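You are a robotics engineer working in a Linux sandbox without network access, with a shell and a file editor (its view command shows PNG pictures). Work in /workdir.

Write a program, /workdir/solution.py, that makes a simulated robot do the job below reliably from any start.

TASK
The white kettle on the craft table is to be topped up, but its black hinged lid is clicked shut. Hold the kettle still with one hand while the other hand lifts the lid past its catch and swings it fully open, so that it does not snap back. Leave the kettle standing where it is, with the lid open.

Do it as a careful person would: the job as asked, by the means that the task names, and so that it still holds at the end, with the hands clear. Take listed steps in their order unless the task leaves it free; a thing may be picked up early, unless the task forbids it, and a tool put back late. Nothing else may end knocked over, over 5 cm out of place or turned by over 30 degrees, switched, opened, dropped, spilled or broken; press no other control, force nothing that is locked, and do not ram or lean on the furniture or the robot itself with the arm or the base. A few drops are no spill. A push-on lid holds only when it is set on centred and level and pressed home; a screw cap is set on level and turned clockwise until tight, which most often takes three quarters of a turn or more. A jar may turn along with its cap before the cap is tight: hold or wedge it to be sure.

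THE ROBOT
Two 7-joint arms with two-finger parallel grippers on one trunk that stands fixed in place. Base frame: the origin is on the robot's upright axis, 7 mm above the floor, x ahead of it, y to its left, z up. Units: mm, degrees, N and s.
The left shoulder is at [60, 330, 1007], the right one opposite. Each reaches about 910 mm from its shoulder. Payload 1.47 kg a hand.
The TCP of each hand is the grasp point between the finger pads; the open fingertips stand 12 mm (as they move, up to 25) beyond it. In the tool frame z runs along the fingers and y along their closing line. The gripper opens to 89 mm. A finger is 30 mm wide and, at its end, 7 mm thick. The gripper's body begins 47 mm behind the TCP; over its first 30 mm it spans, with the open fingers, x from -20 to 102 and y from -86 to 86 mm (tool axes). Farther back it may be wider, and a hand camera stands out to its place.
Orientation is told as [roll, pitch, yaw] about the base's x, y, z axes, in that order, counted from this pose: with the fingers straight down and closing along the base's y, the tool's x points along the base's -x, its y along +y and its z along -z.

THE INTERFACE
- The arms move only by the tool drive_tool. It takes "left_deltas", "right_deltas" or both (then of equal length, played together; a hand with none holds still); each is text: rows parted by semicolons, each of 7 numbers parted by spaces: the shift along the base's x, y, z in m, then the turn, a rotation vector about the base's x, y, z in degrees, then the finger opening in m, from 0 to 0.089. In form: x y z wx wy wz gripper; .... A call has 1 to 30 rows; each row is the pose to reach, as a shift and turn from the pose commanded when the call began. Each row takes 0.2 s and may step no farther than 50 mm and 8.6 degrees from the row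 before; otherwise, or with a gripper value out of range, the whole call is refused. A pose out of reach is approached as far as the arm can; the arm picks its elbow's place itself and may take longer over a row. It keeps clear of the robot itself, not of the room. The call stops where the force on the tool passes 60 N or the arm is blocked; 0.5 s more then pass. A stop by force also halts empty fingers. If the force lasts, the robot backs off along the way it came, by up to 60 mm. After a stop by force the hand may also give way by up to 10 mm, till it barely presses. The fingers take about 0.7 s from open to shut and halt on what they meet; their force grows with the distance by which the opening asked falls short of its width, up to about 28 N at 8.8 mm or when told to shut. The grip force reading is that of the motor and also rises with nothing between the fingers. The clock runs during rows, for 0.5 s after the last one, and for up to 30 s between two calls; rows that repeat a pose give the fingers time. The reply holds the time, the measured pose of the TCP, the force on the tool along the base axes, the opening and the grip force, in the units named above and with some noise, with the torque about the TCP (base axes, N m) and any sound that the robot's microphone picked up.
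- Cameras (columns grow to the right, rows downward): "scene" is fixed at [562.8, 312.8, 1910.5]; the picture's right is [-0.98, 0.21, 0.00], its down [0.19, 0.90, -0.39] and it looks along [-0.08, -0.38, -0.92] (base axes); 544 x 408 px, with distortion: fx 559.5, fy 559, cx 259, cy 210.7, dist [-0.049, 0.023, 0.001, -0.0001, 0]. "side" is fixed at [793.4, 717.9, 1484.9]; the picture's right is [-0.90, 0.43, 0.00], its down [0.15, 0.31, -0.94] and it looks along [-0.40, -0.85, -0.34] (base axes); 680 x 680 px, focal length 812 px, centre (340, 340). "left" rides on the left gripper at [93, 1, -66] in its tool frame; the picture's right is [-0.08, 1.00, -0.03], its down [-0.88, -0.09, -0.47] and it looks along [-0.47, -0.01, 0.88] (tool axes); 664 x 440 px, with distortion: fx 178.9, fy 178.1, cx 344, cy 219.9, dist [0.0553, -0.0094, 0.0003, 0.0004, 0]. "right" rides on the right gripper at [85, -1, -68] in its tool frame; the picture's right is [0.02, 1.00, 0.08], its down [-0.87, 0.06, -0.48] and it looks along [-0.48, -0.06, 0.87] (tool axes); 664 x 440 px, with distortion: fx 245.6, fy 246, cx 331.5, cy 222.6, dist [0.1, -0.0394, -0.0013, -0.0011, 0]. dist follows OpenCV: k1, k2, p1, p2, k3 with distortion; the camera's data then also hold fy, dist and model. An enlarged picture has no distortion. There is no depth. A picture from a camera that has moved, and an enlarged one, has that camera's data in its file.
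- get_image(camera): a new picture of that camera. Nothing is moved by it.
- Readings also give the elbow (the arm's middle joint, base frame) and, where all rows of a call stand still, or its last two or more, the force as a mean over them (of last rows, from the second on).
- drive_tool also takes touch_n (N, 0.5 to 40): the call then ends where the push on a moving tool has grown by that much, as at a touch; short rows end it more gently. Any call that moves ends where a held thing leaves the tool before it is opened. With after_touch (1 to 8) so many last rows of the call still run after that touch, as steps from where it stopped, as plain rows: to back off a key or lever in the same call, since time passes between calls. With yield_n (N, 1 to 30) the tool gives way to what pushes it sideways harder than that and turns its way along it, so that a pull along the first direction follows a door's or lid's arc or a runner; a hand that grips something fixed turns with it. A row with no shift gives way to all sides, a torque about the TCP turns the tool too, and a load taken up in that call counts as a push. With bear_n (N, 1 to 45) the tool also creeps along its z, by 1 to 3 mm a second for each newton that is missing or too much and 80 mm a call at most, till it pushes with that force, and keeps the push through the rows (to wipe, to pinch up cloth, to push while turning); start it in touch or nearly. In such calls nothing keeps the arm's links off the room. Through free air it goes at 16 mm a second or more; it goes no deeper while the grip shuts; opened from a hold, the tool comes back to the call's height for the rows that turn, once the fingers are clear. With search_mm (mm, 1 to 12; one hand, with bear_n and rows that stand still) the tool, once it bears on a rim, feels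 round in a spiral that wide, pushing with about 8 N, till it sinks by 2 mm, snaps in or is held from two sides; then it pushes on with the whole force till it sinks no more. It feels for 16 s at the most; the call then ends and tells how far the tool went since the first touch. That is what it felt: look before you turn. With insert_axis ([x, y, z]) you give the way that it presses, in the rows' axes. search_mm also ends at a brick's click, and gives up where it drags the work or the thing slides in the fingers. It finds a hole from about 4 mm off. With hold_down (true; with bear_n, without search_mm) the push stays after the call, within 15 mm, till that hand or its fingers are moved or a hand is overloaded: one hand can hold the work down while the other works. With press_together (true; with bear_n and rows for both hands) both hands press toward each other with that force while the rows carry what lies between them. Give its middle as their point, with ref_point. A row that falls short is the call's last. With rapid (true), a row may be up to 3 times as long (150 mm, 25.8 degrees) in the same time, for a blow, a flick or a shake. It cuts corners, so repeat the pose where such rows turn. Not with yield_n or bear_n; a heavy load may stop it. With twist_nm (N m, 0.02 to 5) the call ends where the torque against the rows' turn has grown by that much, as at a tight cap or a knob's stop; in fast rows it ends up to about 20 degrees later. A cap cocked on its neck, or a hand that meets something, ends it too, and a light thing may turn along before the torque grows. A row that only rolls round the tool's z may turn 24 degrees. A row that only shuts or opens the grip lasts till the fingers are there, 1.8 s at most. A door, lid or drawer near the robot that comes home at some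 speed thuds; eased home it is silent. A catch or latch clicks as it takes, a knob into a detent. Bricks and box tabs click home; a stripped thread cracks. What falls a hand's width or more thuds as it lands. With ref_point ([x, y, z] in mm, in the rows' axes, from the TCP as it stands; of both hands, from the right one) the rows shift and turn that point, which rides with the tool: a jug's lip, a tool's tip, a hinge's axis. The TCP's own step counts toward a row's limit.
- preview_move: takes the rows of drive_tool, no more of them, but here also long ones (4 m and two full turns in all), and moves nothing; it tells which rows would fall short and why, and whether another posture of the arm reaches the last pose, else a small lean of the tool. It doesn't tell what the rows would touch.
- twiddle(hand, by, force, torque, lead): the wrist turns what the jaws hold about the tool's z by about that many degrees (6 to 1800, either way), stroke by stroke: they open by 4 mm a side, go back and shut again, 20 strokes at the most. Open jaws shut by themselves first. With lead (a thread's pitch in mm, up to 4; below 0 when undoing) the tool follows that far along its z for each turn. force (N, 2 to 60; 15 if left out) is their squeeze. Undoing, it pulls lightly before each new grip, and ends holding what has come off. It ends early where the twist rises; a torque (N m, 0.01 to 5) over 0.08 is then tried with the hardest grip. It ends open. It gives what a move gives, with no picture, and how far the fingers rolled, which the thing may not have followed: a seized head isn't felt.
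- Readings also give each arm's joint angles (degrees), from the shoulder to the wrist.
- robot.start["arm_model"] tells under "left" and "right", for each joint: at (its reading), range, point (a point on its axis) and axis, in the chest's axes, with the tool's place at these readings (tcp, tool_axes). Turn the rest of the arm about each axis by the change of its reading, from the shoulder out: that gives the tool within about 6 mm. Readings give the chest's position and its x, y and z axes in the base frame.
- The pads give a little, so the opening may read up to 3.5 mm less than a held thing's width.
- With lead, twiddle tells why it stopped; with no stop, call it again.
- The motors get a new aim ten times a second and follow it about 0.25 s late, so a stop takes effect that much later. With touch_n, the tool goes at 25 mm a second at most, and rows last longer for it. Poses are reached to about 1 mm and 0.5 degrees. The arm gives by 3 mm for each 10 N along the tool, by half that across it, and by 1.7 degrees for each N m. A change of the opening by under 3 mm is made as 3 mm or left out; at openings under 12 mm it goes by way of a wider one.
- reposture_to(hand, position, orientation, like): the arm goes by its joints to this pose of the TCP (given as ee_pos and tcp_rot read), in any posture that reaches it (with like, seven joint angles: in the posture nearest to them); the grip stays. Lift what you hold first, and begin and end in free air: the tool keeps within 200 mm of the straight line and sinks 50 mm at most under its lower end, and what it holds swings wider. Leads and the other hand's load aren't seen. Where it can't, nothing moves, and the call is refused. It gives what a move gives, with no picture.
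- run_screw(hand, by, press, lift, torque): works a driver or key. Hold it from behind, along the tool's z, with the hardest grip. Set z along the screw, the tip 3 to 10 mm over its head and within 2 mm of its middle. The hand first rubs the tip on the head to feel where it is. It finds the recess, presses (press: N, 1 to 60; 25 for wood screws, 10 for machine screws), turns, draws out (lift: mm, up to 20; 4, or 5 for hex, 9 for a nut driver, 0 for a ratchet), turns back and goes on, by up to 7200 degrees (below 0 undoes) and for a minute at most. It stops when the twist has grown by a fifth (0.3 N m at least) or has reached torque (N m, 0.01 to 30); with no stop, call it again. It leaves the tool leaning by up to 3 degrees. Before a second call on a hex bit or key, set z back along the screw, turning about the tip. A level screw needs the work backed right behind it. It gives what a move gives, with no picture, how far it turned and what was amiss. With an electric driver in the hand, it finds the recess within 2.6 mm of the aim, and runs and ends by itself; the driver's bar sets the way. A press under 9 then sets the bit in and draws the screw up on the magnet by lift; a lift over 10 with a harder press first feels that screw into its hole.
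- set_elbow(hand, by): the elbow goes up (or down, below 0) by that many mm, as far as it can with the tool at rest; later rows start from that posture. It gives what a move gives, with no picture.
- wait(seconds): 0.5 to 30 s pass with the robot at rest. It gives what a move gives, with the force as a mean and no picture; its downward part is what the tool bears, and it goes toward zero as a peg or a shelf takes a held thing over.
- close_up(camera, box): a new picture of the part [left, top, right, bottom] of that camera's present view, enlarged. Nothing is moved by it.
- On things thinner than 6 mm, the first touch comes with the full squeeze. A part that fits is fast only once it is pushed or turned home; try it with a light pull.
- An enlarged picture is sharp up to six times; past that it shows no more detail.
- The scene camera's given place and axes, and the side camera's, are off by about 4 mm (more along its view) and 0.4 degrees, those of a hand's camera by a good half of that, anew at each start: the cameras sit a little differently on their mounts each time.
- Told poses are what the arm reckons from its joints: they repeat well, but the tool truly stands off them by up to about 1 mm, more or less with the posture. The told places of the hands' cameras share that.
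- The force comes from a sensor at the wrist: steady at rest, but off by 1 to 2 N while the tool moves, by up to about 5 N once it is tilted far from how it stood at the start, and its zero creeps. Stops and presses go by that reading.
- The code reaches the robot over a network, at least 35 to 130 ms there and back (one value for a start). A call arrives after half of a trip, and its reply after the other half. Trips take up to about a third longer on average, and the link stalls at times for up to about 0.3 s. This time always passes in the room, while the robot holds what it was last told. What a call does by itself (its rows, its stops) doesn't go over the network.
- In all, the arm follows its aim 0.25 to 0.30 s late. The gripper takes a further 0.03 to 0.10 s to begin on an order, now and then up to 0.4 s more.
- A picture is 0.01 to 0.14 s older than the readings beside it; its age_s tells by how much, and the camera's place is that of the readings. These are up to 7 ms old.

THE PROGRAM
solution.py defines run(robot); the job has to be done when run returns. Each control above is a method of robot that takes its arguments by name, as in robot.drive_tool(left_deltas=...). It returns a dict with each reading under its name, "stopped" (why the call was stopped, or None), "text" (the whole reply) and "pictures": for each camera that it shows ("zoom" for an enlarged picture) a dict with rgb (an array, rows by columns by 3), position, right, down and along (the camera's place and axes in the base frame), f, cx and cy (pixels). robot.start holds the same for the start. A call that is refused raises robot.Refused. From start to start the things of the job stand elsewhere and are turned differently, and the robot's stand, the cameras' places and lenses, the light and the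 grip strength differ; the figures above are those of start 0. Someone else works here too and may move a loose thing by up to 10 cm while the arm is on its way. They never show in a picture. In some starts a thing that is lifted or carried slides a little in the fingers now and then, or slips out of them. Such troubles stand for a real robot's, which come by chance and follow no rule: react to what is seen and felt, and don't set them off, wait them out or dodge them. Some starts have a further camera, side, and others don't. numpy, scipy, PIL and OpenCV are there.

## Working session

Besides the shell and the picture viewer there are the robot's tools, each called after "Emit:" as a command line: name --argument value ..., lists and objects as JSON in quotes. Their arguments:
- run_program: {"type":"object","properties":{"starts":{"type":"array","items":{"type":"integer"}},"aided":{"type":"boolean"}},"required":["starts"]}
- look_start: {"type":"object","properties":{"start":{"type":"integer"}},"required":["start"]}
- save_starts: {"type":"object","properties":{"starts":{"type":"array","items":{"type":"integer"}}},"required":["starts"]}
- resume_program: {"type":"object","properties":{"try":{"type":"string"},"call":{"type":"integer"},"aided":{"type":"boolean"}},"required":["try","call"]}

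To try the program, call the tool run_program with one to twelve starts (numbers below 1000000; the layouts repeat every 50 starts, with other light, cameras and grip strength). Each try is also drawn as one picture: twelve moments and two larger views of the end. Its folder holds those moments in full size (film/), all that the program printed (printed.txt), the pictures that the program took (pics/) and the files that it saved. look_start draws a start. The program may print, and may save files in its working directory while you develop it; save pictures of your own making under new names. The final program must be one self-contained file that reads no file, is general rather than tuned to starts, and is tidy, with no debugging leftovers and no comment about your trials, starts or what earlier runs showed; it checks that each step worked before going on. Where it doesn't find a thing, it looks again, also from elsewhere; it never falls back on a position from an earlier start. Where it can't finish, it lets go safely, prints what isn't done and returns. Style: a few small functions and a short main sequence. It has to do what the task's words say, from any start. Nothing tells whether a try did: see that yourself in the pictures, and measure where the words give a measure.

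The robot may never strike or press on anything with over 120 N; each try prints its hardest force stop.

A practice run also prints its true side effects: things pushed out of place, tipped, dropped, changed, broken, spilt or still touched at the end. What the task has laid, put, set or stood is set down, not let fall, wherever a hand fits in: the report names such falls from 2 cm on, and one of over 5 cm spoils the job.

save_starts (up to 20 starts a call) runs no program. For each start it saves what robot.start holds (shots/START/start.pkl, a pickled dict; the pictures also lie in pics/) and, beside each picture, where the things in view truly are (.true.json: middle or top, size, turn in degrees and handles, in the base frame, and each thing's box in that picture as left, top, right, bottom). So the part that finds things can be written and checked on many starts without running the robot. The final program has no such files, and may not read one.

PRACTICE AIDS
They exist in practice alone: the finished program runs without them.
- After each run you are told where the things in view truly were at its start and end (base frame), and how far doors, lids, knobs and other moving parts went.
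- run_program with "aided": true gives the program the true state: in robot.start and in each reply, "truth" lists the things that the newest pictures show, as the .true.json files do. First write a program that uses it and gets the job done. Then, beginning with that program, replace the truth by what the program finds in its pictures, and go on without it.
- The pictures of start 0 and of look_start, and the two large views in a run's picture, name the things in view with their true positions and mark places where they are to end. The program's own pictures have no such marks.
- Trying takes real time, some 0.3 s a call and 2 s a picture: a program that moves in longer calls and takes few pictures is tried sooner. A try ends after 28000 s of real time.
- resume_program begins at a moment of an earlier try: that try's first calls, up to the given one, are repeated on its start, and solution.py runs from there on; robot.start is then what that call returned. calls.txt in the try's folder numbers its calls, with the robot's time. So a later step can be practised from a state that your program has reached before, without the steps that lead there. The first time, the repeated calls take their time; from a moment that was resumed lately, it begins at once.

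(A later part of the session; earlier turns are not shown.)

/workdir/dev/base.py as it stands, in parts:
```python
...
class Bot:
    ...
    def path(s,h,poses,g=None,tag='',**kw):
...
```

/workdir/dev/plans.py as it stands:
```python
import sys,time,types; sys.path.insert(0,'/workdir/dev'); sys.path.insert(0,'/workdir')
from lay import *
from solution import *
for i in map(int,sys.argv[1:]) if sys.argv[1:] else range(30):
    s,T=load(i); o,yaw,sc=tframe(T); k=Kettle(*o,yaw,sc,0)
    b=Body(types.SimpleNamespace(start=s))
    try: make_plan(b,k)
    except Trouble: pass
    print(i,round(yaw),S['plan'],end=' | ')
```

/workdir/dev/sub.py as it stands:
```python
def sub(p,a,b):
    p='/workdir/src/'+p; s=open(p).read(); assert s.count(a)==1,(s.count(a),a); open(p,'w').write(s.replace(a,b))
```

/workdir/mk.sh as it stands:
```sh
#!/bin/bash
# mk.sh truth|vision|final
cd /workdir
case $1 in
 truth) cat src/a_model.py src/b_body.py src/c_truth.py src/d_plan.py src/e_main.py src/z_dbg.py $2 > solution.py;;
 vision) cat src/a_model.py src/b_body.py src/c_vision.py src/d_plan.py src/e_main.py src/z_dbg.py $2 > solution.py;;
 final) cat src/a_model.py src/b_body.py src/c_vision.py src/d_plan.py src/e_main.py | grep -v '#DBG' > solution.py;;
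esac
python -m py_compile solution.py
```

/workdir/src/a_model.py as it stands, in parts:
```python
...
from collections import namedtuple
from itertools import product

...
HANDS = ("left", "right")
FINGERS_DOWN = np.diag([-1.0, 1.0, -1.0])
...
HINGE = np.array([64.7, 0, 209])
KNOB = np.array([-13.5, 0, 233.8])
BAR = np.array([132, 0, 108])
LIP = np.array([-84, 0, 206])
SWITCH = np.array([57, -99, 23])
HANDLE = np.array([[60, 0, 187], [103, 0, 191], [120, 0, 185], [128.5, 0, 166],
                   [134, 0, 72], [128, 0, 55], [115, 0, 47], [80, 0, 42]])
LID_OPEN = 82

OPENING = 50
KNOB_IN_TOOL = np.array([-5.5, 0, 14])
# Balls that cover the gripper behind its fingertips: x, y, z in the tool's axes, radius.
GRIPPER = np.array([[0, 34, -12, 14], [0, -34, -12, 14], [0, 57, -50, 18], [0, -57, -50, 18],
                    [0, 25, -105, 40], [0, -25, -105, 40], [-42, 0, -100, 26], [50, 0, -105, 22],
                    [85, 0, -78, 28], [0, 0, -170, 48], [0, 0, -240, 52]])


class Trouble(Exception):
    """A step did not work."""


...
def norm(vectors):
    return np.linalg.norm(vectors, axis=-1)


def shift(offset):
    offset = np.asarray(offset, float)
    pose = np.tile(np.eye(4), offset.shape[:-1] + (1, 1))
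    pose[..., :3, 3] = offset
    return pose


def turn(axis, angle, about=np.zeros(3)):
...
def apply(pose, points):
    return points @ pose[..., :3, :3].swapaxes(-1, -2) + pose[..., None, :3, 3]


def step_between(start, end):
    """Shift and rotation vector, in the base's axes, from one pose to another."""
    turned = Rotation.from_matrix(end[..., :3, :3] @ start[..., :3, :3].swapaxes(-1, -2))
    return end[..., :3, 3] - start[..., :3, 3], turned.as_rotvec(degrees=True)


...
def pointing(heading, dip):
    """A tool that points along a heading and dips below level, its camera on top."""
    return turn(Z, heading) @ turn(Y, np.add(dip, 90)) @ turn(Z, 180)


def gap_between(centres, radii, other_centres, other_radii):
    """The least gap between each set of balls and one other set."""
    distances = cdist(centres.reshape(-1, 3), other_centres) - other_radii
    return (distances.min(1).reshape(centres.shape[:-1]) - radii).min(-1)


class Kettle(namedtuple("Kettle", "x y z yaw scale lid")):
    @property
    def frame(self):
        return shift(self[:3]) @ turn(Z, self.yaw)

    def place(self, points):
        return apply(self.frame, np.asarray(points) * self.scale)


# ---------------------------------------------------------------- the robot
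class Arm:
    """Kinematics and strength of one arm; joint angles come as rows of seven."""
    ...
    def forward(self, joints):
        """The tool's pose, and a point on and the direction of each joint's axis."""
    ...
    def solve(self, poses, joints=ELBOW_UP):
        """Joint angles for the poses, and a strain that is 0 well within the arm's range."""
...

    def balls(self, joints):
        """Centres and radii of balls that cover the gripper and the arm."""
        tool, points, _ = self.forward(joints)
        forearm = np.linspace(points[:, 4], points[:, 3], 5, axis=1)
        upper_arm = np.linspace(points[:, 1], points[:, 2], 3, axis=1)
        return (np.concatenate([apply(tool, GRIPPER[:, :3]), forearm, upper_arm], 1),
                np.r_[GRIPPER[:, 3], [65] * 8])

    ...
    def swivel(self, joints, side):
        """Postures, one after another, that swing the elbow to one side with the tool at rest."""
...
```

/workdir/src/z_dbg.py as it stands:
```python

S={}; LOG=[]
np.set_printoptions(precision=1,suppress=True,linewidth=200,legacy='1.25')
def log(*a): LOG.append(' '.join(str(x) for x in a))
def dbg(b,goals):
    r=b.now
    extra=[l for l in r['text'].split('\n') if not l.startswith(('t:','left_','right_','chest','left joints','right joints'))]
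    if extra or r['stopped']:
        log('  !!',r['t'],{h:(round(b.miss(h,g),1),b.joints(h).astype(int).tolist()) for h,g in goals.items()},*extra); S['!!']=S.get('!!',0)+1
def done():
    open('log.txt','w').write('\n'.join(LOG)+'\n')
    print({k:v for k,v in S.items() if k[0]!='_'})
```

```bash
cd /workdir && python - <<'E'
import sys; sys.path.insert(0,'dev')
from sub import sub
sub('a_model.py','''OPENING = 50
KNOB_IN_TOOL = np.array([-5.5, 0, 14])
# Balls that cover the gripper behind its fingertips: x, y, z in the tool's axes, radius.
GRIPPER = np.array([[0, 34, -12, 14], [0, -34, -12, 14], [0, 57, -50, 18], [0, -57, -50, 18],
                    [0, 25, -105, 40], [0, -25, -105, 40], [-42, 0, -100, 26], [50, 0, -105, 22],
                    [85, 0, -78, 28], [0, 0, -170, 48], [0, 0, -240, 52]])
''','''KNOB_IN_TOOL = np.array([-5.5, 0, 14])
KNOB_OPENING, LIP_OPENING, BAR_OPENING = 50, 36, 76
BAR_SKEW = 36  # A grip this far askew jams the handle's bar between the edges of the pads.

# Balls that cover the gripper behind its fingertips: x, y, z, radius, and growth of y with the opening.
GRIPPER = np.array([[0, 9, -12, 14, 0.5], [0, -9, -12, 14, -0.5], [0, 38, -50, 18, 0.36], [0, -38, -50, 18, -0.36],
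                    [0, 25, -105, 40, 0], [0, -25, -105, 40, 0], [-42, 0, -100, 26, 0], [50, 0, -105, 22, 0],
                    [85, 0, -78, 28, 0], [0, 0, -170, 48, 0], [0, 0, -240, 52, 0]])
RADII = np.r_[GRIPPER[:, 3], [65] * 8]  # The gripper's, five along the forearm, three along the upper arm.
''')
sub('a_model.py','''def gap_between(centres, radii, other_centres, other_radii):
    """The least gap between each set of balls and one other set."""
    distances = cdist(centres.reshape(-1, 3), other_centres) - other_radii
    return (distances.min(1).reshape(centres.shape[:-1]) - radii).min(-1)
''','''def gaps_between(balls, other_balls):
    """The gap from each ball of an arm, in any number of postures, to the other arm."""
    return (cdist(balls.reshape(-1, 3), other_balls) - RADII).min(1).reshape(balls.shape[:-1]) - RADII
''')
sub('a_model.py','''    def balls(self, joints):
        """Centres and radii of balls that cover the gripper and the arm."""
        tool, points, _ = self.forward(joints)
''','''    def balls(self, joints, opening):
        """The centres of the balls that cover the gripper and the arm."""
        tool, points, _ = self.forward(joints)
        gripper = GRIPPER[:, :3] + np.multiply.outer(opening, np.outer(GRIPPER[:, 4], Y))
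''')
sub('a_model.py','''        return (np.concatenate([apply(tool, GRIPPER[:, :3]), forearm, upper_arm], 1),
                np.r_[GRIPPER[:, 3], [65] * 8])''','''        return np.concatenate([apply(tool, gripper), forearm, upper_arm], 1)''')
sub('a_model.py','''    def place(self, points):''','''    @property
    def axes(self):
        return self.frame[:3, :3]

    def shifted(self, offset):
        return Kettle(*(offset + self[:3]), *self[3:])

    def place(self, points):''')
E
cat > src/b_body.py <<'E'

class Body:
    """The robot, with its last readings and the pose that each hand was last sent to."""

    def __init__(self, robot):
        self.robot, self.now = robot, robot.start
        self.arms = {hand: Arm(self.now["arm_model"][hand], self.now["chest position"]) for hand in HANDS}
        self.sent = {hand: self.pose(hand) for hand in HANDS}
        self.opening = dict.fromkeys(HANDS, KNOB_OPENING)
        self.idle_force = dict.fromkeys(HANDS, 0)

    def pose(self, hand):
        pose = shift(self.now[f"{hand}_ee_pos"])
        pose[:3, :3] = Rotation.from_euler("xyz", self.now[f"{hand}_tcp_rot"], degrees=True).as_matrix() @ FINGERS_DOWN
        return pose

    def joints(self, hand):
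        return np.array(self.now[f"{hand}_joint angles"])

    def width(self, hand):
        return self.now[f"{hand}_width"]

    def balls(self, hand):
        return self.arms[hand].balls(self.joints(hand)[None], self.width(hand))[0]

    def force(self, hand):
        """The force that a hand exerts on what it grips."""
        return self.idle_force[hand] - np.array(self.now[f"{hand}_contact_force"])

    def miss(self, hand, goal):
        return norm(step_between(self.pose(hand), goal)[0])

    def move(self, goals, rest=0, stride=20, **options):
        """Move hands straight to their goal poses; tell whether they went all the way."""
        steps = {hand: step_between(self.pose(hand) if self.opening[hand] else self.sent[hand], goal)
                 for hand, goal in goals.items()}
        longest = max(max(norm(offset) / stride, norm(vector) / 6) for offset, vector in steps.values())
        count = min(28, 1 + int(longest))
        parts = np.r_[np.arange(1, count + 1) / count, np.ones(rest)]
        for hand, (offset, vector) in steps.items():
            rows = [np.r_[offset * part / 1000, vector * part, self.opening[hand] / 1000] for part in parts]
            options[f"{hand}_deltas"] = ";".join(" ".join(f"{value:.5f}" for value in row) for row in rows)
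        self.now = self.robot.drive_tool(**options)
        arrived = not self.now["stopped"] and "out of reach" not in self.now["text"]
        self.sent.update(goals if arrived else {hand: self.pose(hand) for hand in goals})
        dbg(self, goals)  #DBG
        return arrived

    def go(self, goals):
        """Move through free air."""
        if not self.move(goals) and max(self.miss(*goal) for goal in goals.items()) > 20:
            raise Trouble("an arm could not get where it had to")

    def set_fingers(self, hand, opening):
        if not opening:
            self.idle_force[hand] = np.array(self.now[f"{hand}_contact_force"])
        self.opening[hand] = opening
        self.now = self.robot.drive_tool(**{f"{hand}_deltas": f"0 0 0 0 0 0 {opening / 1000}"})

    def ease(self, *hands):
        """Let gripping hands give way until they hardly push."""
        for _ in range(6):
            if max(norm(self.force(hand)) for hand in hands) < 2.5:
                break
            self.move({hand: shift(-0.4 * self.force(hand)) @ self.sent[hand] for hand in hands}, rest=2)

    def take_posture(self, hand, pose, joints):
        angles = Rotation.from_matrix(pose[:3, :3] @ FINGERS_DOWN).as_euler("xyz", degrees=True)
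        try:
            self.now = self.robot.reposture_to(hand=hand, position=pose[:3, 3].tolist(),
                                               orientation=angles.tolist(), like=joints.tolist())
        except self.robot.Refused:
            log('refused', hand, joints.astype(int))  #DBG
            return False
        log('posture', hand, joints.astype(int), self.joints(hand).astype(int), self.now['stopped'] or '')  #DBG
        return not self.now["stopped"]

    def brace(self, hand, other, pose, way):
        """Swing the elbow aside, to where the arm's motors best share a pull this way at this pose."""
        arm, here, options = self.arms[hand], self.pose(hand), []
        for side in (-1, 1):
            postures = arm.swivel(self.joints(hand), side)
            joints, strain = arm.solve(np.array([pose] * len(postures)), postures)
            gap = gaps_between(arm.balls(postures, KNOB_OPENING), self.balls(other))[:, len(GRIPPER):].min(1)
            trouble = np.maximum.accumulate(0.3 * strain + np.clip(30 - gap, 0, None))
            merit = np.minimum(arm.strength(joints, way), 42) - trouble - 0.1 * np.arange(len(postures))
            options.append((merit.max(), postures[merit.argmax():0:-3][::-1]))
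            log('side', side, arm.strength(joints, way).astype(int), gap.astype(int)[-1], merit.argmax())  #DBG
        for joints in max(options, key=lambda option: option[0])[1]:
            if not self.take_posture(hand, here, joints):
                break

E
cat > src/d_plan.py <<'E'

# ---------------------------------------------------------------- planning

Plan = namedtuple("Plan", "holder hold lifter lift on_lip")

# Holds are heading, dip and roll in the kettle's axes; lifts are heading, first and last dip in the lid's.
HOLDS = np.array([*((heading, dip, BAR_SKEW * np.sign(heading - 180))
                    for heading, dip in product(range(85, 280, 10), (5, 20, 35))),
                  *product(range(-30, 31, 10), (20, 30, 40), (-90, 90))], float)
LIFTS = np.array([(heading, first, last) for heading, first in product(range(0, 360, 15), (20, 35, 50, 65))
                  for last in range(first, 96, 15)], float)
SWING = (0, 30, 55, LID_OPEN)


def hold_pose(kettle, hold):
    """The pose on the handle's bar or, with the tool rolled on its side, on the spout's lip."""
    heading, dip, roll = np.transpose(hold)
    part = np.where((abs(roll) == 90)[..., None], LIP + 4 * Z, BAR)
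    return kettle.frame @ shift(part * kettle.scale) @ pointing(heading, dip) @ turn(Z, roll) @ shift(-4 * Z)


def knob_pose(kettle, lift, angle, above=0):
    """The pose on the knob at this angle of the lid; the knob may swivel between the pads."""
    heading, first_dip, last_dip = np.transpose(lift)
    dip = first_dip + (last_dip - first_dip) * np.clip((angle - 10) / 60, 0, 1)
    lid = kettle.frame @ turn(Y, angle, HINGE * kettle.scale)
    return lid @ shift(KNOB * kettle.scale + above * Z) @ pointing(heading, dip) @ shift(-KNOB_IN_TOOL)


def off_knob(pose, distance):
    return pose @ shift(-distance * (Z + 0.2 * X))


def hold_route(kettle, hold):
    """Poses of the holding hand: higher than the kettle, before its hold, on its hold."""
    pose = hold_pose(kettle, hold)
    before = pose @ shift(-100 * Z)
    above = before.copy()
    above[..., 2, 3] = kettle.z + 300 * kettle.scale
    return [above, before, pose]


def lift_route(kettle, lift):
    """Poses of the lid hand: before the knob, on it at each angle of SWING, and drawn back."""
    on_knob = [knob_pose(kettle, lift, angle) for angle in SWING]
    return [on_knob[0] @ shift([20, 0, -90]), *on_knob, off_knob(on_knob[-1], 125)]


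def room_around(kettle, balls):
    """The least gap that the gripper and the forearm leave to the kettle and its table."""
    def outside(*faces):
        return norm(np.clip(np.stack(faces, -1), 0, None)) + np.minimum(np.max(faces, 0), 0)

    points = apply(np.linalg.inv(kettle.frame), balls) / kettle.scale
    x, y, z = np.moveaxis(points, -1, 0)
    on_lid = apply(turn(Y, -kettle.lid, HINGE), points)
    tube = np.linspace(HANDLE[:-1], HANDLE[1:], 5).reshape(-1, 3)
    gaps = [z - 15, outside(np.hypot(x, y) - 83 + 0.1 * z, z - 206),
            outside(0.707 * (abs(y) - x + LIP[0]), abs(z - 200) - 6, x + 45),
            outside(norm(on_lid[..., :2]) - 62, abs(on_lid[..., 2] - 209) - 5),
            norm(points[..., None, :] - tube).min(-1) - 13,
            outside(norm((points - SWITCH)[..., :2]) - 35, z - SWITCH[2] - 20)]
    return (np.min(gaps, 0) * kettle.scale - RADII)[:, :-3].min(1)


def rate_routes(arm, opening, kettle, route, lid_angles):
    """The cost of each candidate's route, and the balls that its arm fills along it."""
    joints, worst, filled = arm.ELBOW_UP, 0, []
    for poses, angle in zip(route, lid_angles):
        joints, strain = arm.solve(poses, joints)
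        filled.append(arm.balls(joints, opening))
        room = room_around(kettle._replace(lid=angle), filled[-1])
        worst = np.maximum(worst, strain + np.clip(12 - room, 0, None) ** 2)
    return worst, np.stack(filled, 1)


def make_plan(body, kettle, failed):
    """The best share of the work: within reach, clear of each other, and strong at the catch."""
    heading, dip, roll = HOLDS.T
    on_lip = abs(roll) == 90
    openings = np.where(on_lip, LIP_OPENING, BAR_OPENING)
    leverage = np.where(on_lip, 1.08, np.minimum(1, 0.75 + 0.3 * abs(np.sin(np.radians(heading))))) * kettle.scale
    options = []
    for holder, lifter in (HANDS, HANDS[::-1]):
        arm = body.arms[lifter]
        holds, held = rate_routes(body.arms[holder], openings, kettle, hold_route(kettle, HOLDS), [0] * 3)
        lifts, swept = rate_routes(arm, KNOB_OPENING, kettle, lift_route(kettle, LIFTS), [0, *SWING, LID_OPEN])
        holds += on_lip * (15 + heading ** 2 / 50 + 0.3 * abs(dip - 30))
        holds += sum(60 * (on_lip == plan.on_lip) for plan in failed if plan.holder == holder)
        lifts += 0.3 * (LIFTS[:, 2] - LIFTS[:, 1])
        knob, wrist = kettle.place([KNOB]) - arm.points[0], swept[:, 1, len(GRIPPER)] - arm.points[0]
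        strength = np.minimum(42, 150 - 0.08 * norm(knob[:, :2]) - 0.1 * norm(wrist[:, :2]))
        for i, hold in enumerate(HOLDS):
            gap = np.min([gaps_between(swept, held[i, -1]).min(1),
                          *(gaps_between(swept[:, 0], balls) for balls in held[i])], (0, 2))
            weakness = np.clip(35 - leverage[i] * strength, 0, None)
            costs = holds[i] + lifts + np.clip(40 - gap, 0, None) ** 2 / 15 + 6 * weakness
            options.append((costs.min(), Plan(holder, hold, lifter, LIFTS[costs.argmin()], on_lip[i])))
            S.setdefault('_o', {})[costs.min()] = (round(leverage[i] * strength[costs.argmin()]), round(gap[costs.argmin()]))  #DBG
    cost, plan = min(options, key=lambda option: option[0])
    S['plan'] = f'{plan.holder[0]}{plan.hold.astype(int)}{plan.lift.astype(int)}c{cost:.0f}{S["_o"][cost]}'.replace('  ', ' ')  #DBG
    if cost > 400:
        raise Trouble("the hands cannot both reach the kettle where it stands")
    return plan

E
cat > src/e_main.py <<'E'

# ---------------------------------------------------------------- the job

def face(body, target):
    """Bring both hands to where their cameras see the target from two sides."""
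    inward, dip = np.array(list(product(range(0, 61, 10), range(10, 51, 10)))).T
    for hand, side in zip(HANDS, (-1, 1)):
        way = target - body.arms[hand].points[0]
        heading = np.degrees(np.arctan2(way[1], way[0])) + side * inward
        poses = shift(target) @ pointing(heading, dip) @ shift([50, 0, -260])
        joints, strain = body.arms[hand].solve(poses)
        order = np.argsort(0.3 * strain + 0.2 * abs(inward - 40) + 0.3 * abs(dip - 26))
        if not any(body.take_posture(hand, poses[i], joints[i]) for i in order[:6]):
            raise Trouble(f"the {hand} hand cannot face the kettle")


def confirm(body, kettle):
    """Look again, and make sure that the kettle still stands where the plan has it."""
    seen = locate(body, kettle)
    if norm(seen.place([LIP, BAR]) - kettle.place([LIP, BAR])).max() > 20:
        raise Trouble("the kettle has moved")
    return seen


def feel_way(body, hand, pose):
    body.move({hand: pose}, rest=2, stride=4, touch_n=2.5)
    if body.miss(hand, pose) > 5:
        raise Trouble(f"the {hand} hand met something on its way")


def grip(body, hand, least, most):
    body.set_fingers(hand, 0)
    log('grip', hand, body.width(hand), body.now[hand + '_grasp_force'], body.force(hand) @ body.pose(hand)[:3, :3])  #DBG
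    S.setdefault('w', []).append(body.width(hand))  #DBG
    body.ease(hand)
    if not least < body.width(hand) < most:
        raise Trouble(f"the {hand} hand's fingers missed their hold")


def check_grips(body, plan):
    if body.width(plan.lifter) < 15 or body.width(plan.holder) < 2:
        raise Trouble("a hand lost its grip")


@contextmanager
def holding(body, kettle, plan):
    """Hold the kettle; afterwards, whatever happened, let go of it and draw back."""
    hand, opening = plan.holder, LIP_OPENING if plan.on_lip else BAR_OPENING
    body.opening = {hand: opening, plan.lifter: KNOB_OPENING}
    above, before, _ = hold_route(kettle, plan.hold)
    body.go({hand: above, plan.lifter: lift_route(kettle, plan.lift)[0]})
    try:
        body.go({hand: before})
        kettle = confirm(body, kettle)
        feel_way(body, hand, hold_pose(kettle, plan.hold))
        grip(body, hand, *((3, 22) if plan.on_lip else (28, 62)))
        yield confirm(body, kettle)
    finally:
        if not body.opening[hand]:
            body.ease(hand)
            body.set_fingers(hand, opening)
        if body.move({hand: before}):
            body.move({hand: above})


def take_knob(body, kettle, plan):
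    """Grip the knob as deeply as the lid allows; return the kettle where the hand has felt it."""
    hand = plan.lifter
    over, under = (knob_pose(kettle, plan.lift, kettle.lid, above) for above in (5, -5))
    body.go({hand: over @ shift(-40 * Z)})
    if kettle.lid < 20:
        body.brace(hand, plan.holder, over, pull_way(kettle, plan))
        feel_way(body, hand, over)
        body.move({hand: under}, stride=0.7, touch_n=2.5)
        S['touch'] = round(body.pose(hand)[2, 3] - under[2, 3] - 5, 1)  #DBG
        body.move({hand: shift(2 * Z) @ body.pose(hand)}, rest=2)
    else:
        feel_way(body, hand, knob_pose(kettle, plan.lift, kettle.lid, 3))
    grip(body, hand, 17, 30)
    S['str'] = round(body.arms[hand].strength(body.joints(hand)[None], pull_way(kettle, plan))[0])  #DBG
    return kettle.shifted(step_between(knob_pose(kettle, plan.lift, kettle.lid), body.sent[hand])[0])


def pull_way(kettle, plan):
    """A pull that leans toward the hinge has more leverage, but would tip a kettle held by its handle."""
    return Z + 0.25 * plan.on_lip * kettle.axes[:, 0]


def lid_felt(body, kettle, hand):
    """The lid's angle as the hand on the knob has it, and the force with which that hand opens it."""
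    radius = apply(body.pose(hand), KNOB_IN_TOOL[None])[0] - kettle.place([HINGE])[0]
    (x, _, z), (shut_x, _, shut_z) = radius @ kettle.axes, KNOB - HINGE
    angle = np.degrees(np.arctan2(z, -x) - np.arctan2(shut_z, -shut_x))
    return angle, np.cross(radius, body.force(hand)) @ kettle.axes[:, 1] / norm(radius)


def unlatch(body, kettle, plan):
    """Pull harder step by step till the catch gives, while the holder bears against the pull."""
    on_knob, on_hold = body.sent[plan.lifter], body.sent[plan.holder]
    pull, press, roll = np.zeros(3), np.zeros(3), 0
    for lift in np.arange(5, 48, 2.5):
        force = lift * pull_way(kettle, plan)
        pull += np.clip(0.45 * (force - body.force(plan.lifter)), -3, 3)
        press += np.clip(0.45 * (0.25 * lift * Z - force - body.force(plan.holder)), -3, 3)
        if max(norm(pull), norm(press)) > 33:
            break
        if not plan.on_lip:
            lean = (body.pose(plan.lifter) - on_knob - body.pose(plan.holder) + on_hold)[:3, 3] @ kettle.axes[:, 0]
            roll -= np.clip(0.5 + 0.4 * lean, 0, 1.2)
        body.move({plan.lifter: shift(pull) @ on_knob,
                   plan.holder: shift(press) @ turn(kettle.axes[:, 1], roll, on_hold[:3, 3]) @ on_hold})
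        check_grips(body, plan)
        angle, push = lid_felt(body, kettle, plan.lifter)
        log(' u', pull @ kettle.axes, f'{roll:.1f}', (step_between(on_knob, body.pose(plan.lifter))[0] @ kettle.axes)[::2], body.force(plan.lifter) @ kettle.axes, f'ang {angle:.1f} push {push:.1f} H', (press @ kettle.axes)[::2], (step_between(on_hold, body.pose(plan.holder))[0] @ kettle.axes)[::2], body.force(plan.holder) @ kettle.axes, body.width(plan.lifter), body.width(plan.holder))  #DBG
        S['tau'] = round(max(S.get('tau', 0), push * 0.082 * kettle.scale), 2)  #DBG
        if angle > kettle.lid + 6 and push < 0.3 * lift + 2:
            return
    raise Trouble("the catch did not give")


def swing_open(body, kettle, plan, on_hold):
    """Carry the knob round the hinge until the lid rests against its stop."""
    first = lid_felt(body, kettle, plan.lifter)[0]
    give, free = np.zeros(3), np.inf
    for angle in np.r_[np.arange(first + 5, 70, 12), np.arange(max(74, first), 98, 2)]:
        goal = shift(give) @ knob_pose(kettle, plan.lift, angle)
        body.move({plan.lifter: goal, plan.holder: shift(-2 * Z) @ on_hold}, rest=2)
        check_grips(body, plan)
        push = lid_felt(body, kettle, plan.lifter)[1]
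        log(' s', round(angle), f'{push:.1f}', body.force(plan.lifter) @ (kettle.frame @ turn(Y, angle + 17.6))[:3, :3], give, body.force(plan.holder) @ kettle.axes, body.width(plan.lifter))  #DBG
        if push > free + 3:
            S['stop'] = round(angle)  #DBG
            body.move({plan.lifter: shift(give) @ knob_pose(kettle, plan.lift, angle - 2)})
            return
        if angle >= 74:
            free = min(free, push)
        radial = (kettle.frame @ turn(Y, angle))[:3, :3] @ (KNOB - HINGE) / norm(KNOB - HINGE)
        strain = body.force(plan.lifter) @ radial
        give -= 0.4 * (strain - np.clip(strain, -3, 3)) * radial
    raise Trouble("the lid's stop was not felt")


def lift_lid(body, kettle, plan):
    """One go at the lid; afterwards, whatever happened, the hand is off the knob and drawn back."""
    hand, on_hold = plan.lifter, body.sent[plan.holder]
    try:
        kettle = take_knob(body, kettle, plan)
        if kettle.lid < 20:
            unlatch(body, kettle, plan)
        swing_open(body, kettle, plan, on_hold)
    except Trouble as trouble:
        print("At the lid:", trouble)
        if not body.opening[hand]:
            body.move({hand: body.pose(hand), plan.holder: on_hold})
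    angle = np.clip(lid_felt(body, kettle, hand)[0], 0, LID_OPEN) if not body.opening[hand] else kettle.lid
    body.set_fingers(hand, KNOB_OPENING)
    body.go({hand: body.pose(hand) @ shift(-30 * Z)})
    body.go({hand: off_knob(knob_pose(kettle, plan.lift, angle), 125)})
    return angle


def open_lid(body, kettle, plan):
    """Work on the lid until the cameras see it stay fully open."""
    for _ in range(3):
        angle = lift_lid(body, kettle, plan)
        kettle = confirm(body, kettle)
        S['lid'] = round(kettle.lid, 1)  #DBG
        if kettle.lid > LID_OPEN - 4:
            return
        for angle in np.linspace(angle, kettle.lid, 4)[1:]:
            body.go({plan.lifter: off_knob(knob_pose(kettle, plan.lift, angle, 20), 90)})
        if body.width(plan.holder) < 2:
            break
    raise Trouble("the lid is not fully open")


def run(robot):
    body, failed = Body(robot), []
    for _ in range(4):
        try:
            face(body, find_kettle(body).place([150 * Z])[0])
            kettle = locate(body)
            plan = make_plan(body, kettle, failed[:-1])
            failed.append(plan)
            with holding(body, kettle, plan) as kettle:
                open_lid(body, kettle, plan)
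            break
        except Trouble as trouble:
            print("Not done:", trouble)
    done()  #DBG
E
cat > src/c_truth.py <<'E'

def truth_of(replies):
    T={t['name']:t for r in replies for t in r['truth']}
    k=T['kettle'];l=T['kettle lid']
    d=np.array(k['handles'][0])-l['pivot']
    if l['now']<20: d=np.array(k['handles'][0])-l['handles'][0]
    yaw=np.degrees(np.arctan2(d[1],d[0])); yaw=k['yaw']+np.clip((yaw-k['yaw']+180)%360-180,-.4,.4)
    s=S.setdefault('_s',sum(k['size'])/600)
    o=np.array(l['pivot'])-turn(Z,yaw)[:3,:3]@HINGE*s
    return Kettle(*o,yaw,s,l['now'])
def find_kettle(body): return truth_of([body.robot.get_image(camera='scene')])
def locate(body,kettle=None):
    import pickle
    R={c:body.robot.get_image(camera=c) for c in('scene','left','right')}
    k=truth_of(R.values()); S['_n']=S.get('_n',0)+1
    pickle.dump(dict(pics={c:r['pictures'][c] for c,r in R.items()},k=tuple(k),now={a:v for a,v in body.now.items() if a not in('pictures','truth')},arm_model=body.robot.start['arm_model']),open(f'v{S["_n"]}.pkl','wb'))
    return k

E
sed -i 's/^from itertools/from contextlib import contextmanager\nfrom itertools/' src/a_model.py; sed -i 's/make_plan(b,k)/make_plan(b,k,[])/' dev/plans.py; sed -i "s/if extra or r\['stopped'\]:/if (extra or r['stopped']) and ('reach' in r['text'] or r['stopped'] and 'touch' not in r['stopped']):/" src/z_dbg.py; ./mk.sh truth; python dev/plans.py
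```

```text
0 6 r[-20 30 -90][255 20 20]c61(45, 26) | 1 101 r[-10 40 90][210 65 65]c23(46, 38) | 2 -86 l[ 20 30 -90][135 50 50]c25(45, 38) | 3 -39 l[-20 30 -90][105 20 20]c50(41, 21) | 4 -88 l[ 10 40 -90][150 50 50]c23(40, 39) | 5 79 r[20 30 90][165 65 65]c25(40, 39) | 6 -127 r[245 35 36][45 20 20]c0(35, 49) | 7 138 l[135 20 -36][300 20 20]c0(41, 98) | 8 -109 l[105  5 -36][165 65 80]c17(38, 42) | 9 -91 l[ 10 40 -90][150 50 50]c23(42, 38) | 10 -33 l[-20 30 -90][105 20 20]c52(40, 20) | 11 177 l[115 20 -36][165 65 95]c37(38, 53) | 12 43 r[20 30 90][255 20 20]c48(42, 21) | 13 155 l[115  5 -36][165 65 80]c5(38, 39) | 14 121 l[135  5 -36][315 35 35]c0(36, 107) | 15 -177 r[255 20 36][195 65 80]c30(43, 48) | 16 -34 l[-20 20 -90][105 20 20]c54(41, 26) | 17 94 r[245  5 36][165 65 80]c5(37, 42) | 18 70 r[255  5 36][270 65 65]c4(38, 44) | 19 -22 l[-20 30 -90][105 20 20]c77(46, 27) | 20 -17 l[20 30 90][105 20 20]c39(46, 26) | 21 -156 r[245  5 36][165 65 80]c5(38, 45) | 22 108 r[-20 30 90][195 65 65]c24(41, 39) | 23 -173 l[125 20 -36][165 50 95]c37(38, 47) | 24 -69 l[10 40 90][150 50 50]c23(45, 43) | 25 -111 r[205 20 36][45 50 50]c0(36, 68) | 26 -104 r[215  5 36][45 35 35]c1(36, 111) | 27 -25 l[-20 20 -90][105 20 20]c66(37, 26) | 28 167 l[115  5 -36][210 50 80]c9(36, 41) | 29 90 l[205 20 36][315 20 20]c4(36, 60) | 
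```

```bash
cd /workdir && cat mk.sh && wc -l src/*.py && cat src/a_model.py src/b_body.py
```

```text
#!/bin/bash
# mk.sh truth|vision|final
cd /workdir
case $1 in
 truth) cat src/a_model.py src/b_body.py src/c_truth.py src/d_plan.py src/e_main.py src/z_dbg.py $2 > solution.py;;
 vision) cat src/a_model.py src/b_body.py src/c_vision.py src/d_plan.py src/e_main.py src/z_dbg.py $2 > solution.py;;
 final) cat src/a_model.py src/b_body.py src/c_vision.py src/d_plan.py src/e_main.py | grep -v '#DBG' > solution.py;;
esac
python -m py_compile solution.py
  194 src/a_model.py
   92 src/b_body.py
   18 src/c_truth.py
  105 src/d_plan.py
  190 src/e_main.py
   12 src/z_dbg.py
  611 total
"""Open the kettle: one hand holds it while the other swings the lid up by its knob.

Lengths are in mm, angles in degrees, forces in N. A pose is a 4 x 4 matrix.
The kettle's own axes: origin under the body, x toward the handle, z up.
"""
from collections import namedtuple
from contextlib import contextmanager
from itertools import product

import cv2
import numpy as np
from scipy.ndimage import map_coordinates
from scipy.optimize import least_squares
from scipy.spatial.distance import cdist
from scipy.spatial.transform import Rotation

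X, Y, Z = np.eye(3)
HANDS = ("left", "right")
FINGERS_DOWN = np.diag([-1.0, 1.0, -1.0])

# The kettle's shape at scale 1, in its own axes.
HINGE = np.array([64.7, 0, 209])
KNOB = np.array([-13.5, 0, 233.8])
BAR = np.array([132, 0, 108])
LIP = np.array([-84, 0, 206])
SWITCH = np.array([57, -99, 23])
HANDLE = np.array([[60, 0, 187], [103, 0, 191], [120, 0, 185], [128.5, 0, 166],
                   [134, 0, 72], [128, 0, 55], [115, 0, 47], [80, 0, 42]])
LID_OPEN = 82

KNOB_IN_TOOL = np.array([-5.5, 0, 14])
KNOB_OPENING, LIP_OPENING, BAR_OPENING = 50, 36, 76
BAR_SKEW = 36  # A grip this far askew jams the handle's bar between the edges of the pads.

# Balls that cover the gripper behind its fingertips: x, y, z, radius, and growth of y with the opening.
GRIPPER = np.array([[0, 9, -12, 14, 0.5], [0, -9, -12, 14, -0.5], [0, 38, -50, 18, 0.36], [0, -38, -50, 18, -0.36],
                    [0, 25, -105, 40, 0], [0, -25, -105, 40, 0], [-42, 0, -100, 26, 0], [50, 0, -105, 22, 0],
                    [85, 0, -78, 28, 0], [0, 0, -170, 48, 0], [0, 0, -240, 52, 0]])
RADII = np.r_[GRIPPER[:, 3], [65] * 8]  # The gripper's, five along the forearm, three along the upper arm.


class Trouble(Exception):
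    """A step did not work."""


# ---------------------------------------------------------------- geometry

def norm(vectors):
    return np.linalg.norm(vectors, axis=-1)


def shift(offset):
    offset = np.asarray(offset, float)
    pose = np.tile(np.eye(4), offset.shape[:-1] + (1, 1))
    pose[..., :3, 3] = offset
    return pose


def turn(axis, angle, about=np.zeros(3)):
    vectors = np.multiply.outer(angle, axis)
    pose = shift(np.zeros(vectors.shape))
    matrices = Rotation.from_rotvec(vectors.reshape(-1, 3), degrees=True).as_matrix()
    pose[..., :3, :3] = matrices.reshape(vectors.shape + (3,))
    pose[..., :3, 3] = about - pose[..., :3, :3] @ about
    return pose


def apply(pose, points):
    return points @ pose[..., :3, :3].swapaxes(-1, -2) + pose[..., None, :3, 3]


def step_between(start, end):
    """Shift and rotation vector, in the base's axes, from one pose to another."""
    turned = Rotation.from_matrix(end[..., :3, :3] @ start[..., :3, :3].swapaxes(-1, -2))
    return end[..., :3, 3] - start[..., :3, 3], turned.as_rotvec(degrees=True)


def between(start, end, part):
    offset, vector = step_between(start, end)
    return shift(offset * part) @ turn(vector, part, start[:3, 3]) @ start


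def pointing(heading, dip):
    """A tool that points along a heading and dips below level, its camera on top."""
    return turn(Z, heading) @ turn(Y, np.add(dip, 90)) @ turn(Z, 180)


def gaps_between(balls, other_balls):
    """The gap from each ball of an arm, in any number of postures, to the other arm."""
    return (cdist(balls.reshape(-1, 3), other_balls) - RADII).min(1).reshape(balls.shape[:-1]) - RADII


class Kettle(namedtuple("Kettle", "x y z yaw scale lid")):
    @property
    def frame(self):
        return shift(self[:3]) @ turn(Z, self.yaw)

    @property
    def axes(self):
        return self.frame[:3, :3]

    def shifted(self, offset):
        return Kettle(*(offset + self[:3]), *self[3:])

    def place(self, points):
        return apply(self.frame, np.asarray(points) * self.scale)


# ---------------------------------------------------------------- the robot

class Arm:
    """Kinematics and strength of one arm; joint angles come as rows of seven."""
    TORQUE_LIMITS = np.array([49, 49, 28.5, 28.5, 28.5, 19, 19])
    ELBOW_UP = np.array([0, 0, 0, 90, 0, 30, 0.0])

    def __init__(self, model, chest):
        self.at, self.axes = np.array(model["at"]), np.array(model["axis"])
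        self.axes /= norm(self.axes)[:, None]
        self.low, self.high = np.array(model["range"]).T
        self.points = np.add(model["point"], chest)
        self.tool = shift(np.add(model["tcp"], chest))
        self.tool[:3, :3] = np.transpose(model["tool_axes"])

    def forward(self, joints):
        """The tool's pose, and a point on and the direction of each joint's axis."""
        moved, points, axes = np.eye(4), [], []
        for point, axis, angle in zip(self.points, self.axes, (joints - self.at).T):
            moved = moved @ turn(axis, angle, point)
            points.append(moved[:, :3, :3] @ point + moved[:, :3, 3])
            axes.append(moved[:, :3, :3] @ axis)
        return moved @ self.tool, np.stack(points, 1), np.stack(axes, 1)

    @staticmethod
    def slopes(tool, points, axes):
        return np.concatenate([np.cross(axes, tool[:, None, :3, 3] - points) / 300, axes], 2)

    def solve(self, poses, joints=ELBOW_UP):
        """Joint angles for the poses, and a strain that is 0 well within the arm's range."""
        joints = np.broadcast_to(joints, (len(poses), 7))
        for _ in range(25):
            tool, points, axes = self.forward(joints)
            offset, vector = step_between(tool, poses)
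            error = np.c_[offset / 300, np.radians(vector)]
            slopes = self.slopes(tool, points, axes)
            damped = slopes.swapaxes(1, 2) @ slopes + 0.003 * np.eye(6)
            change = np.degrees(slopes @ np.linalg.solve(damped, error[..., None]))[..., 0]
            change /= np.maximum(1, np.abs(change).max(1, keepdims=True) / 20)
            joints = np.clip(joints + change, self.low + 10, self.high - 10)
        stretched, folded = joints[:, 3] - 125, 35 - joints[:, 3]
        bent_back, bent_in = -45 - joints[:, 5], joints[:, 5] - 125
        strain = np.clip([stretched, folded, 2 * bent_back, bent_in], 0, None).sum(0)
        return joints, strain + 3000 * norm(error)

    def balls(self, joints, opening):
        """The centres of the balls that cover the gripper and the arm."""
        tool, points, _ = self.forward(joints)
        gripper = GRIPPER[:, :3] + np.multiply.outer(opening, np.outer(GRIPPER[:, 4], Y))
        forearm = np.linspace(points[:, 4], points[:, 3], 5, axis=1)
        upper_arm = np.linspace(points[:, 1], points[:, 2], 3, axis=1)
        return np.concatenate([apply(tool, gripper), forearm, upper_arm], 1)

    def strength(self, joints, way):
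        """How hard the tool can pull this way before a motor is at its limit."""
        tool, points, axes = self.forward(joints)
        tip, back = tool[:, :3, 3], -tool[:, :3, 2]
        shoulder, upper_arm, elbow, wrist = points.swapaxes(0, 1)[1:5]

        def levers(point, direction=Z):
            return np.cross(axes, point[:, None] - points) @ direction / 1000

        links = [(18.3, 0.56 * shoulder + 0.44 * upper_arm), (16.1, elbow),
                 (17, 0.65 * elbow + 0.35 * wrist), (13, 0.07 * elbow + 0.93 * wrist),
                 (13, tip + 214 * back), (9.8, tip + 100 * back)]
        own = sum(weight * levers(centre) * (np.arange(7) <= last)
                  for last, (weight, centre) in enumerate(links, 1))
        spare = self.TORQUE_LIMITS - own * np.sign(levers(tip, way))
        return (spare / (abs(levers(tip, way)) + 1e-6)).min(1)

    def swivel(self, joints, side):
        """Postures, one after another, that swing the elbow to one side with the tool at rest."""
        pose = self.forward(joints[None])[0]
        postures = [joints]
        for _ in range(24):
            tool, points, axes = self.forward(joints[None])
            shoulder, _, elbow, wrist = points[0, 1:5]
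            if elbow[2] < shoulder[2] + 90 and len(postures) > 8:
                break
            free = np.linalg.svd(self.slopes(tool, points, axes)[0])[0][:, -1]
            elbow_speed = free[:3] @ np.cross(axes[0, :3], elbow - points[0, :3])
            free *= side * np.sign(elbow_speed @ np.cross(wrist - shoulder, elbow - shoulder))
            joints = self.solve(pose, joints + 10 * free)[0][0]
            postures.append(joints)
        return np.array(postures)


class Body:
    """The robot, with its last readings and the pose that each hand was last sent to."""

    def __init__(self, robot):
        self.robot, self.now = robot, robot.start
        self.arms = {hand: Arm(self.now["arm_model"][hand], self.now["chest position"]) for hand in HANDS}
        self.sent = {hand: self.pose(hand) for hand in HANDS}
        self.opening = dict.fromkeys(HANDS, KNOB_OPENING)
        self.idle_force = dict.fromkeys(HANDS, 0)

    def pose(self, hand):
        pose = shift(self.now[f"{hand}_ee_pos"])
        pose[:3, :3] = Rotation.from_euler("xyz", self.now[f"{hand}_tcp_rot"], degrees=True).as_matrix() @ FINGERS_DOWN
        return pose

    def joints(self, hand):
        return np.array(self.now[f"{hand}_joint angles"])

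    def width(self, hand):
        return self.now[f"{hand}_width"]

    def balls(self, hand):
        return self.arms[hand].balls(self.joints(hand)[None], self.width(hand))[0]

    def force(self, hand):
        """The force that a hand exerts on what it grips."""
        return self.idle_force[hand] - np.array(self.now[f"{hand}_contact_force"])

    def miss(self, hand, goal):
        return norm(step_between(self.pose(hand), goal)[0])

    def move(self, goals, rest=0, stride=20, **options):
        """Move hands straight to their goal poses; tell whether they went all the way."""
        steps = {hand: step_between(self.pose(hand) if self.opening[hand] else self.sent[hand], goal)
                 for hand, goal in goals.items()}
        longest = max(max(norm(offset) / stride, norm(vector) / 6) for offset, vector in steps.values())
        count = min(28, 1 + int(longest))
        parts = np.r_[np.arange(1, count + 1) / count, np.ones(rest)]
        for hand, (offset, vector) in steps.items():
            rows = [np.r_[offset * part / 1000, vector * part, self.opening[hand] / 1000] for part in parts]
            options[f"{hand}_deltas"] = ";".join(" ".join(f"{value:.5f}" for value in row) for row in rows)
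        self.now = self.robot.drive_tool(**options)
        arrived = not self.now["stopped"] and "out of reach" not in self.now["text"]
        self.sent.update(goals if arrived else {hand: self.pose(hand) for hand in goals})
        dbg(self, goals)  #DBG
        return arrived

    def go(self, goals):
        """Move through free air."""
        if not self.move(goals) and max(self.miss(*goal) for goal in goals.items()) > 20:
            raise Trouble("an arm could not get where it had to")

    def set_fingers(self, hand, opening):
        if not opening:
            self.idle_force[hand] = np.array(self.now[f"{hand}_contact_force"])
        self.opening[hand] = opening
        self.now = self.robot.drive_tool(**{f"{hand}_deltas": f"0 0 0 0 0 0 {opening / 1000}"})

    def ease(self, *hands):
        """Let gripping hands give way until they hardly push."""
        for _ in range(6):
            if max(norm(self.force(hand)) for hand in hands) < 2.5:
                break
            self.move({hand: shift(-0.4 * self.force(hand)) @ self.sent[hand] for hand in hands}, rest=2)

    def take_posture(self, hand, pose, joints):
        angles = Rotation.from_matrix(pose[:3, :3] @ FINGERS_DOWN).as_euler("xyz", degrees=True)
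        try:
            self.now = self.robot.reposture_to(hand=hand, position=pose[:3, 3].tolist(),
                                               orientation=angles.tolist(), like=joints.tolist())
        except self.robot.Refused:
            log('refused', hand, joints.astype(int))  #DBG
            return False
        log('posture', hand, joints.astype(int), self.joints(hand).astype(int), self.now['stopped'] or '')  #DBG
        return not self.now["stopped"]

    def brace(self, hand, other, pose, way):
        """Swing the elbow aside, to where the arm's motors best share a pull this way at this pose."""
        arm, here, options = self.arms[hand], self.pose(hand), []
        for side in (-1, 1):
            postures = arm.swivel(self.joints(hand), side)
            joints, strain = arm.solve(np.array([pose] * len(postures)), postures)
            gap = gaps_between(arm.balls(postures, KNOB_OPENING), self.balls(other))[:, len(GRIPPER):].min(1)
            trouble = np.maximum.accumulate(0.3 * strain + np.clip(30 - gap, 0, None))
            merit = np.minimum(arm.strength(joints, way), 42) - trouble - 0.1 * np.arange(len(postures))
            options.append((merit.max(), postures[merit.argmax():0:-3][::-1]))
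            log('side', side, arm.strength(joints, way).astype(int), gap.astype(int)[-1], merit.argmax())  #DBG
        for joints in max(options, key=lambda option: option[0])[1]:
            if not self.take_posture(hand, here, joints):
                break
```

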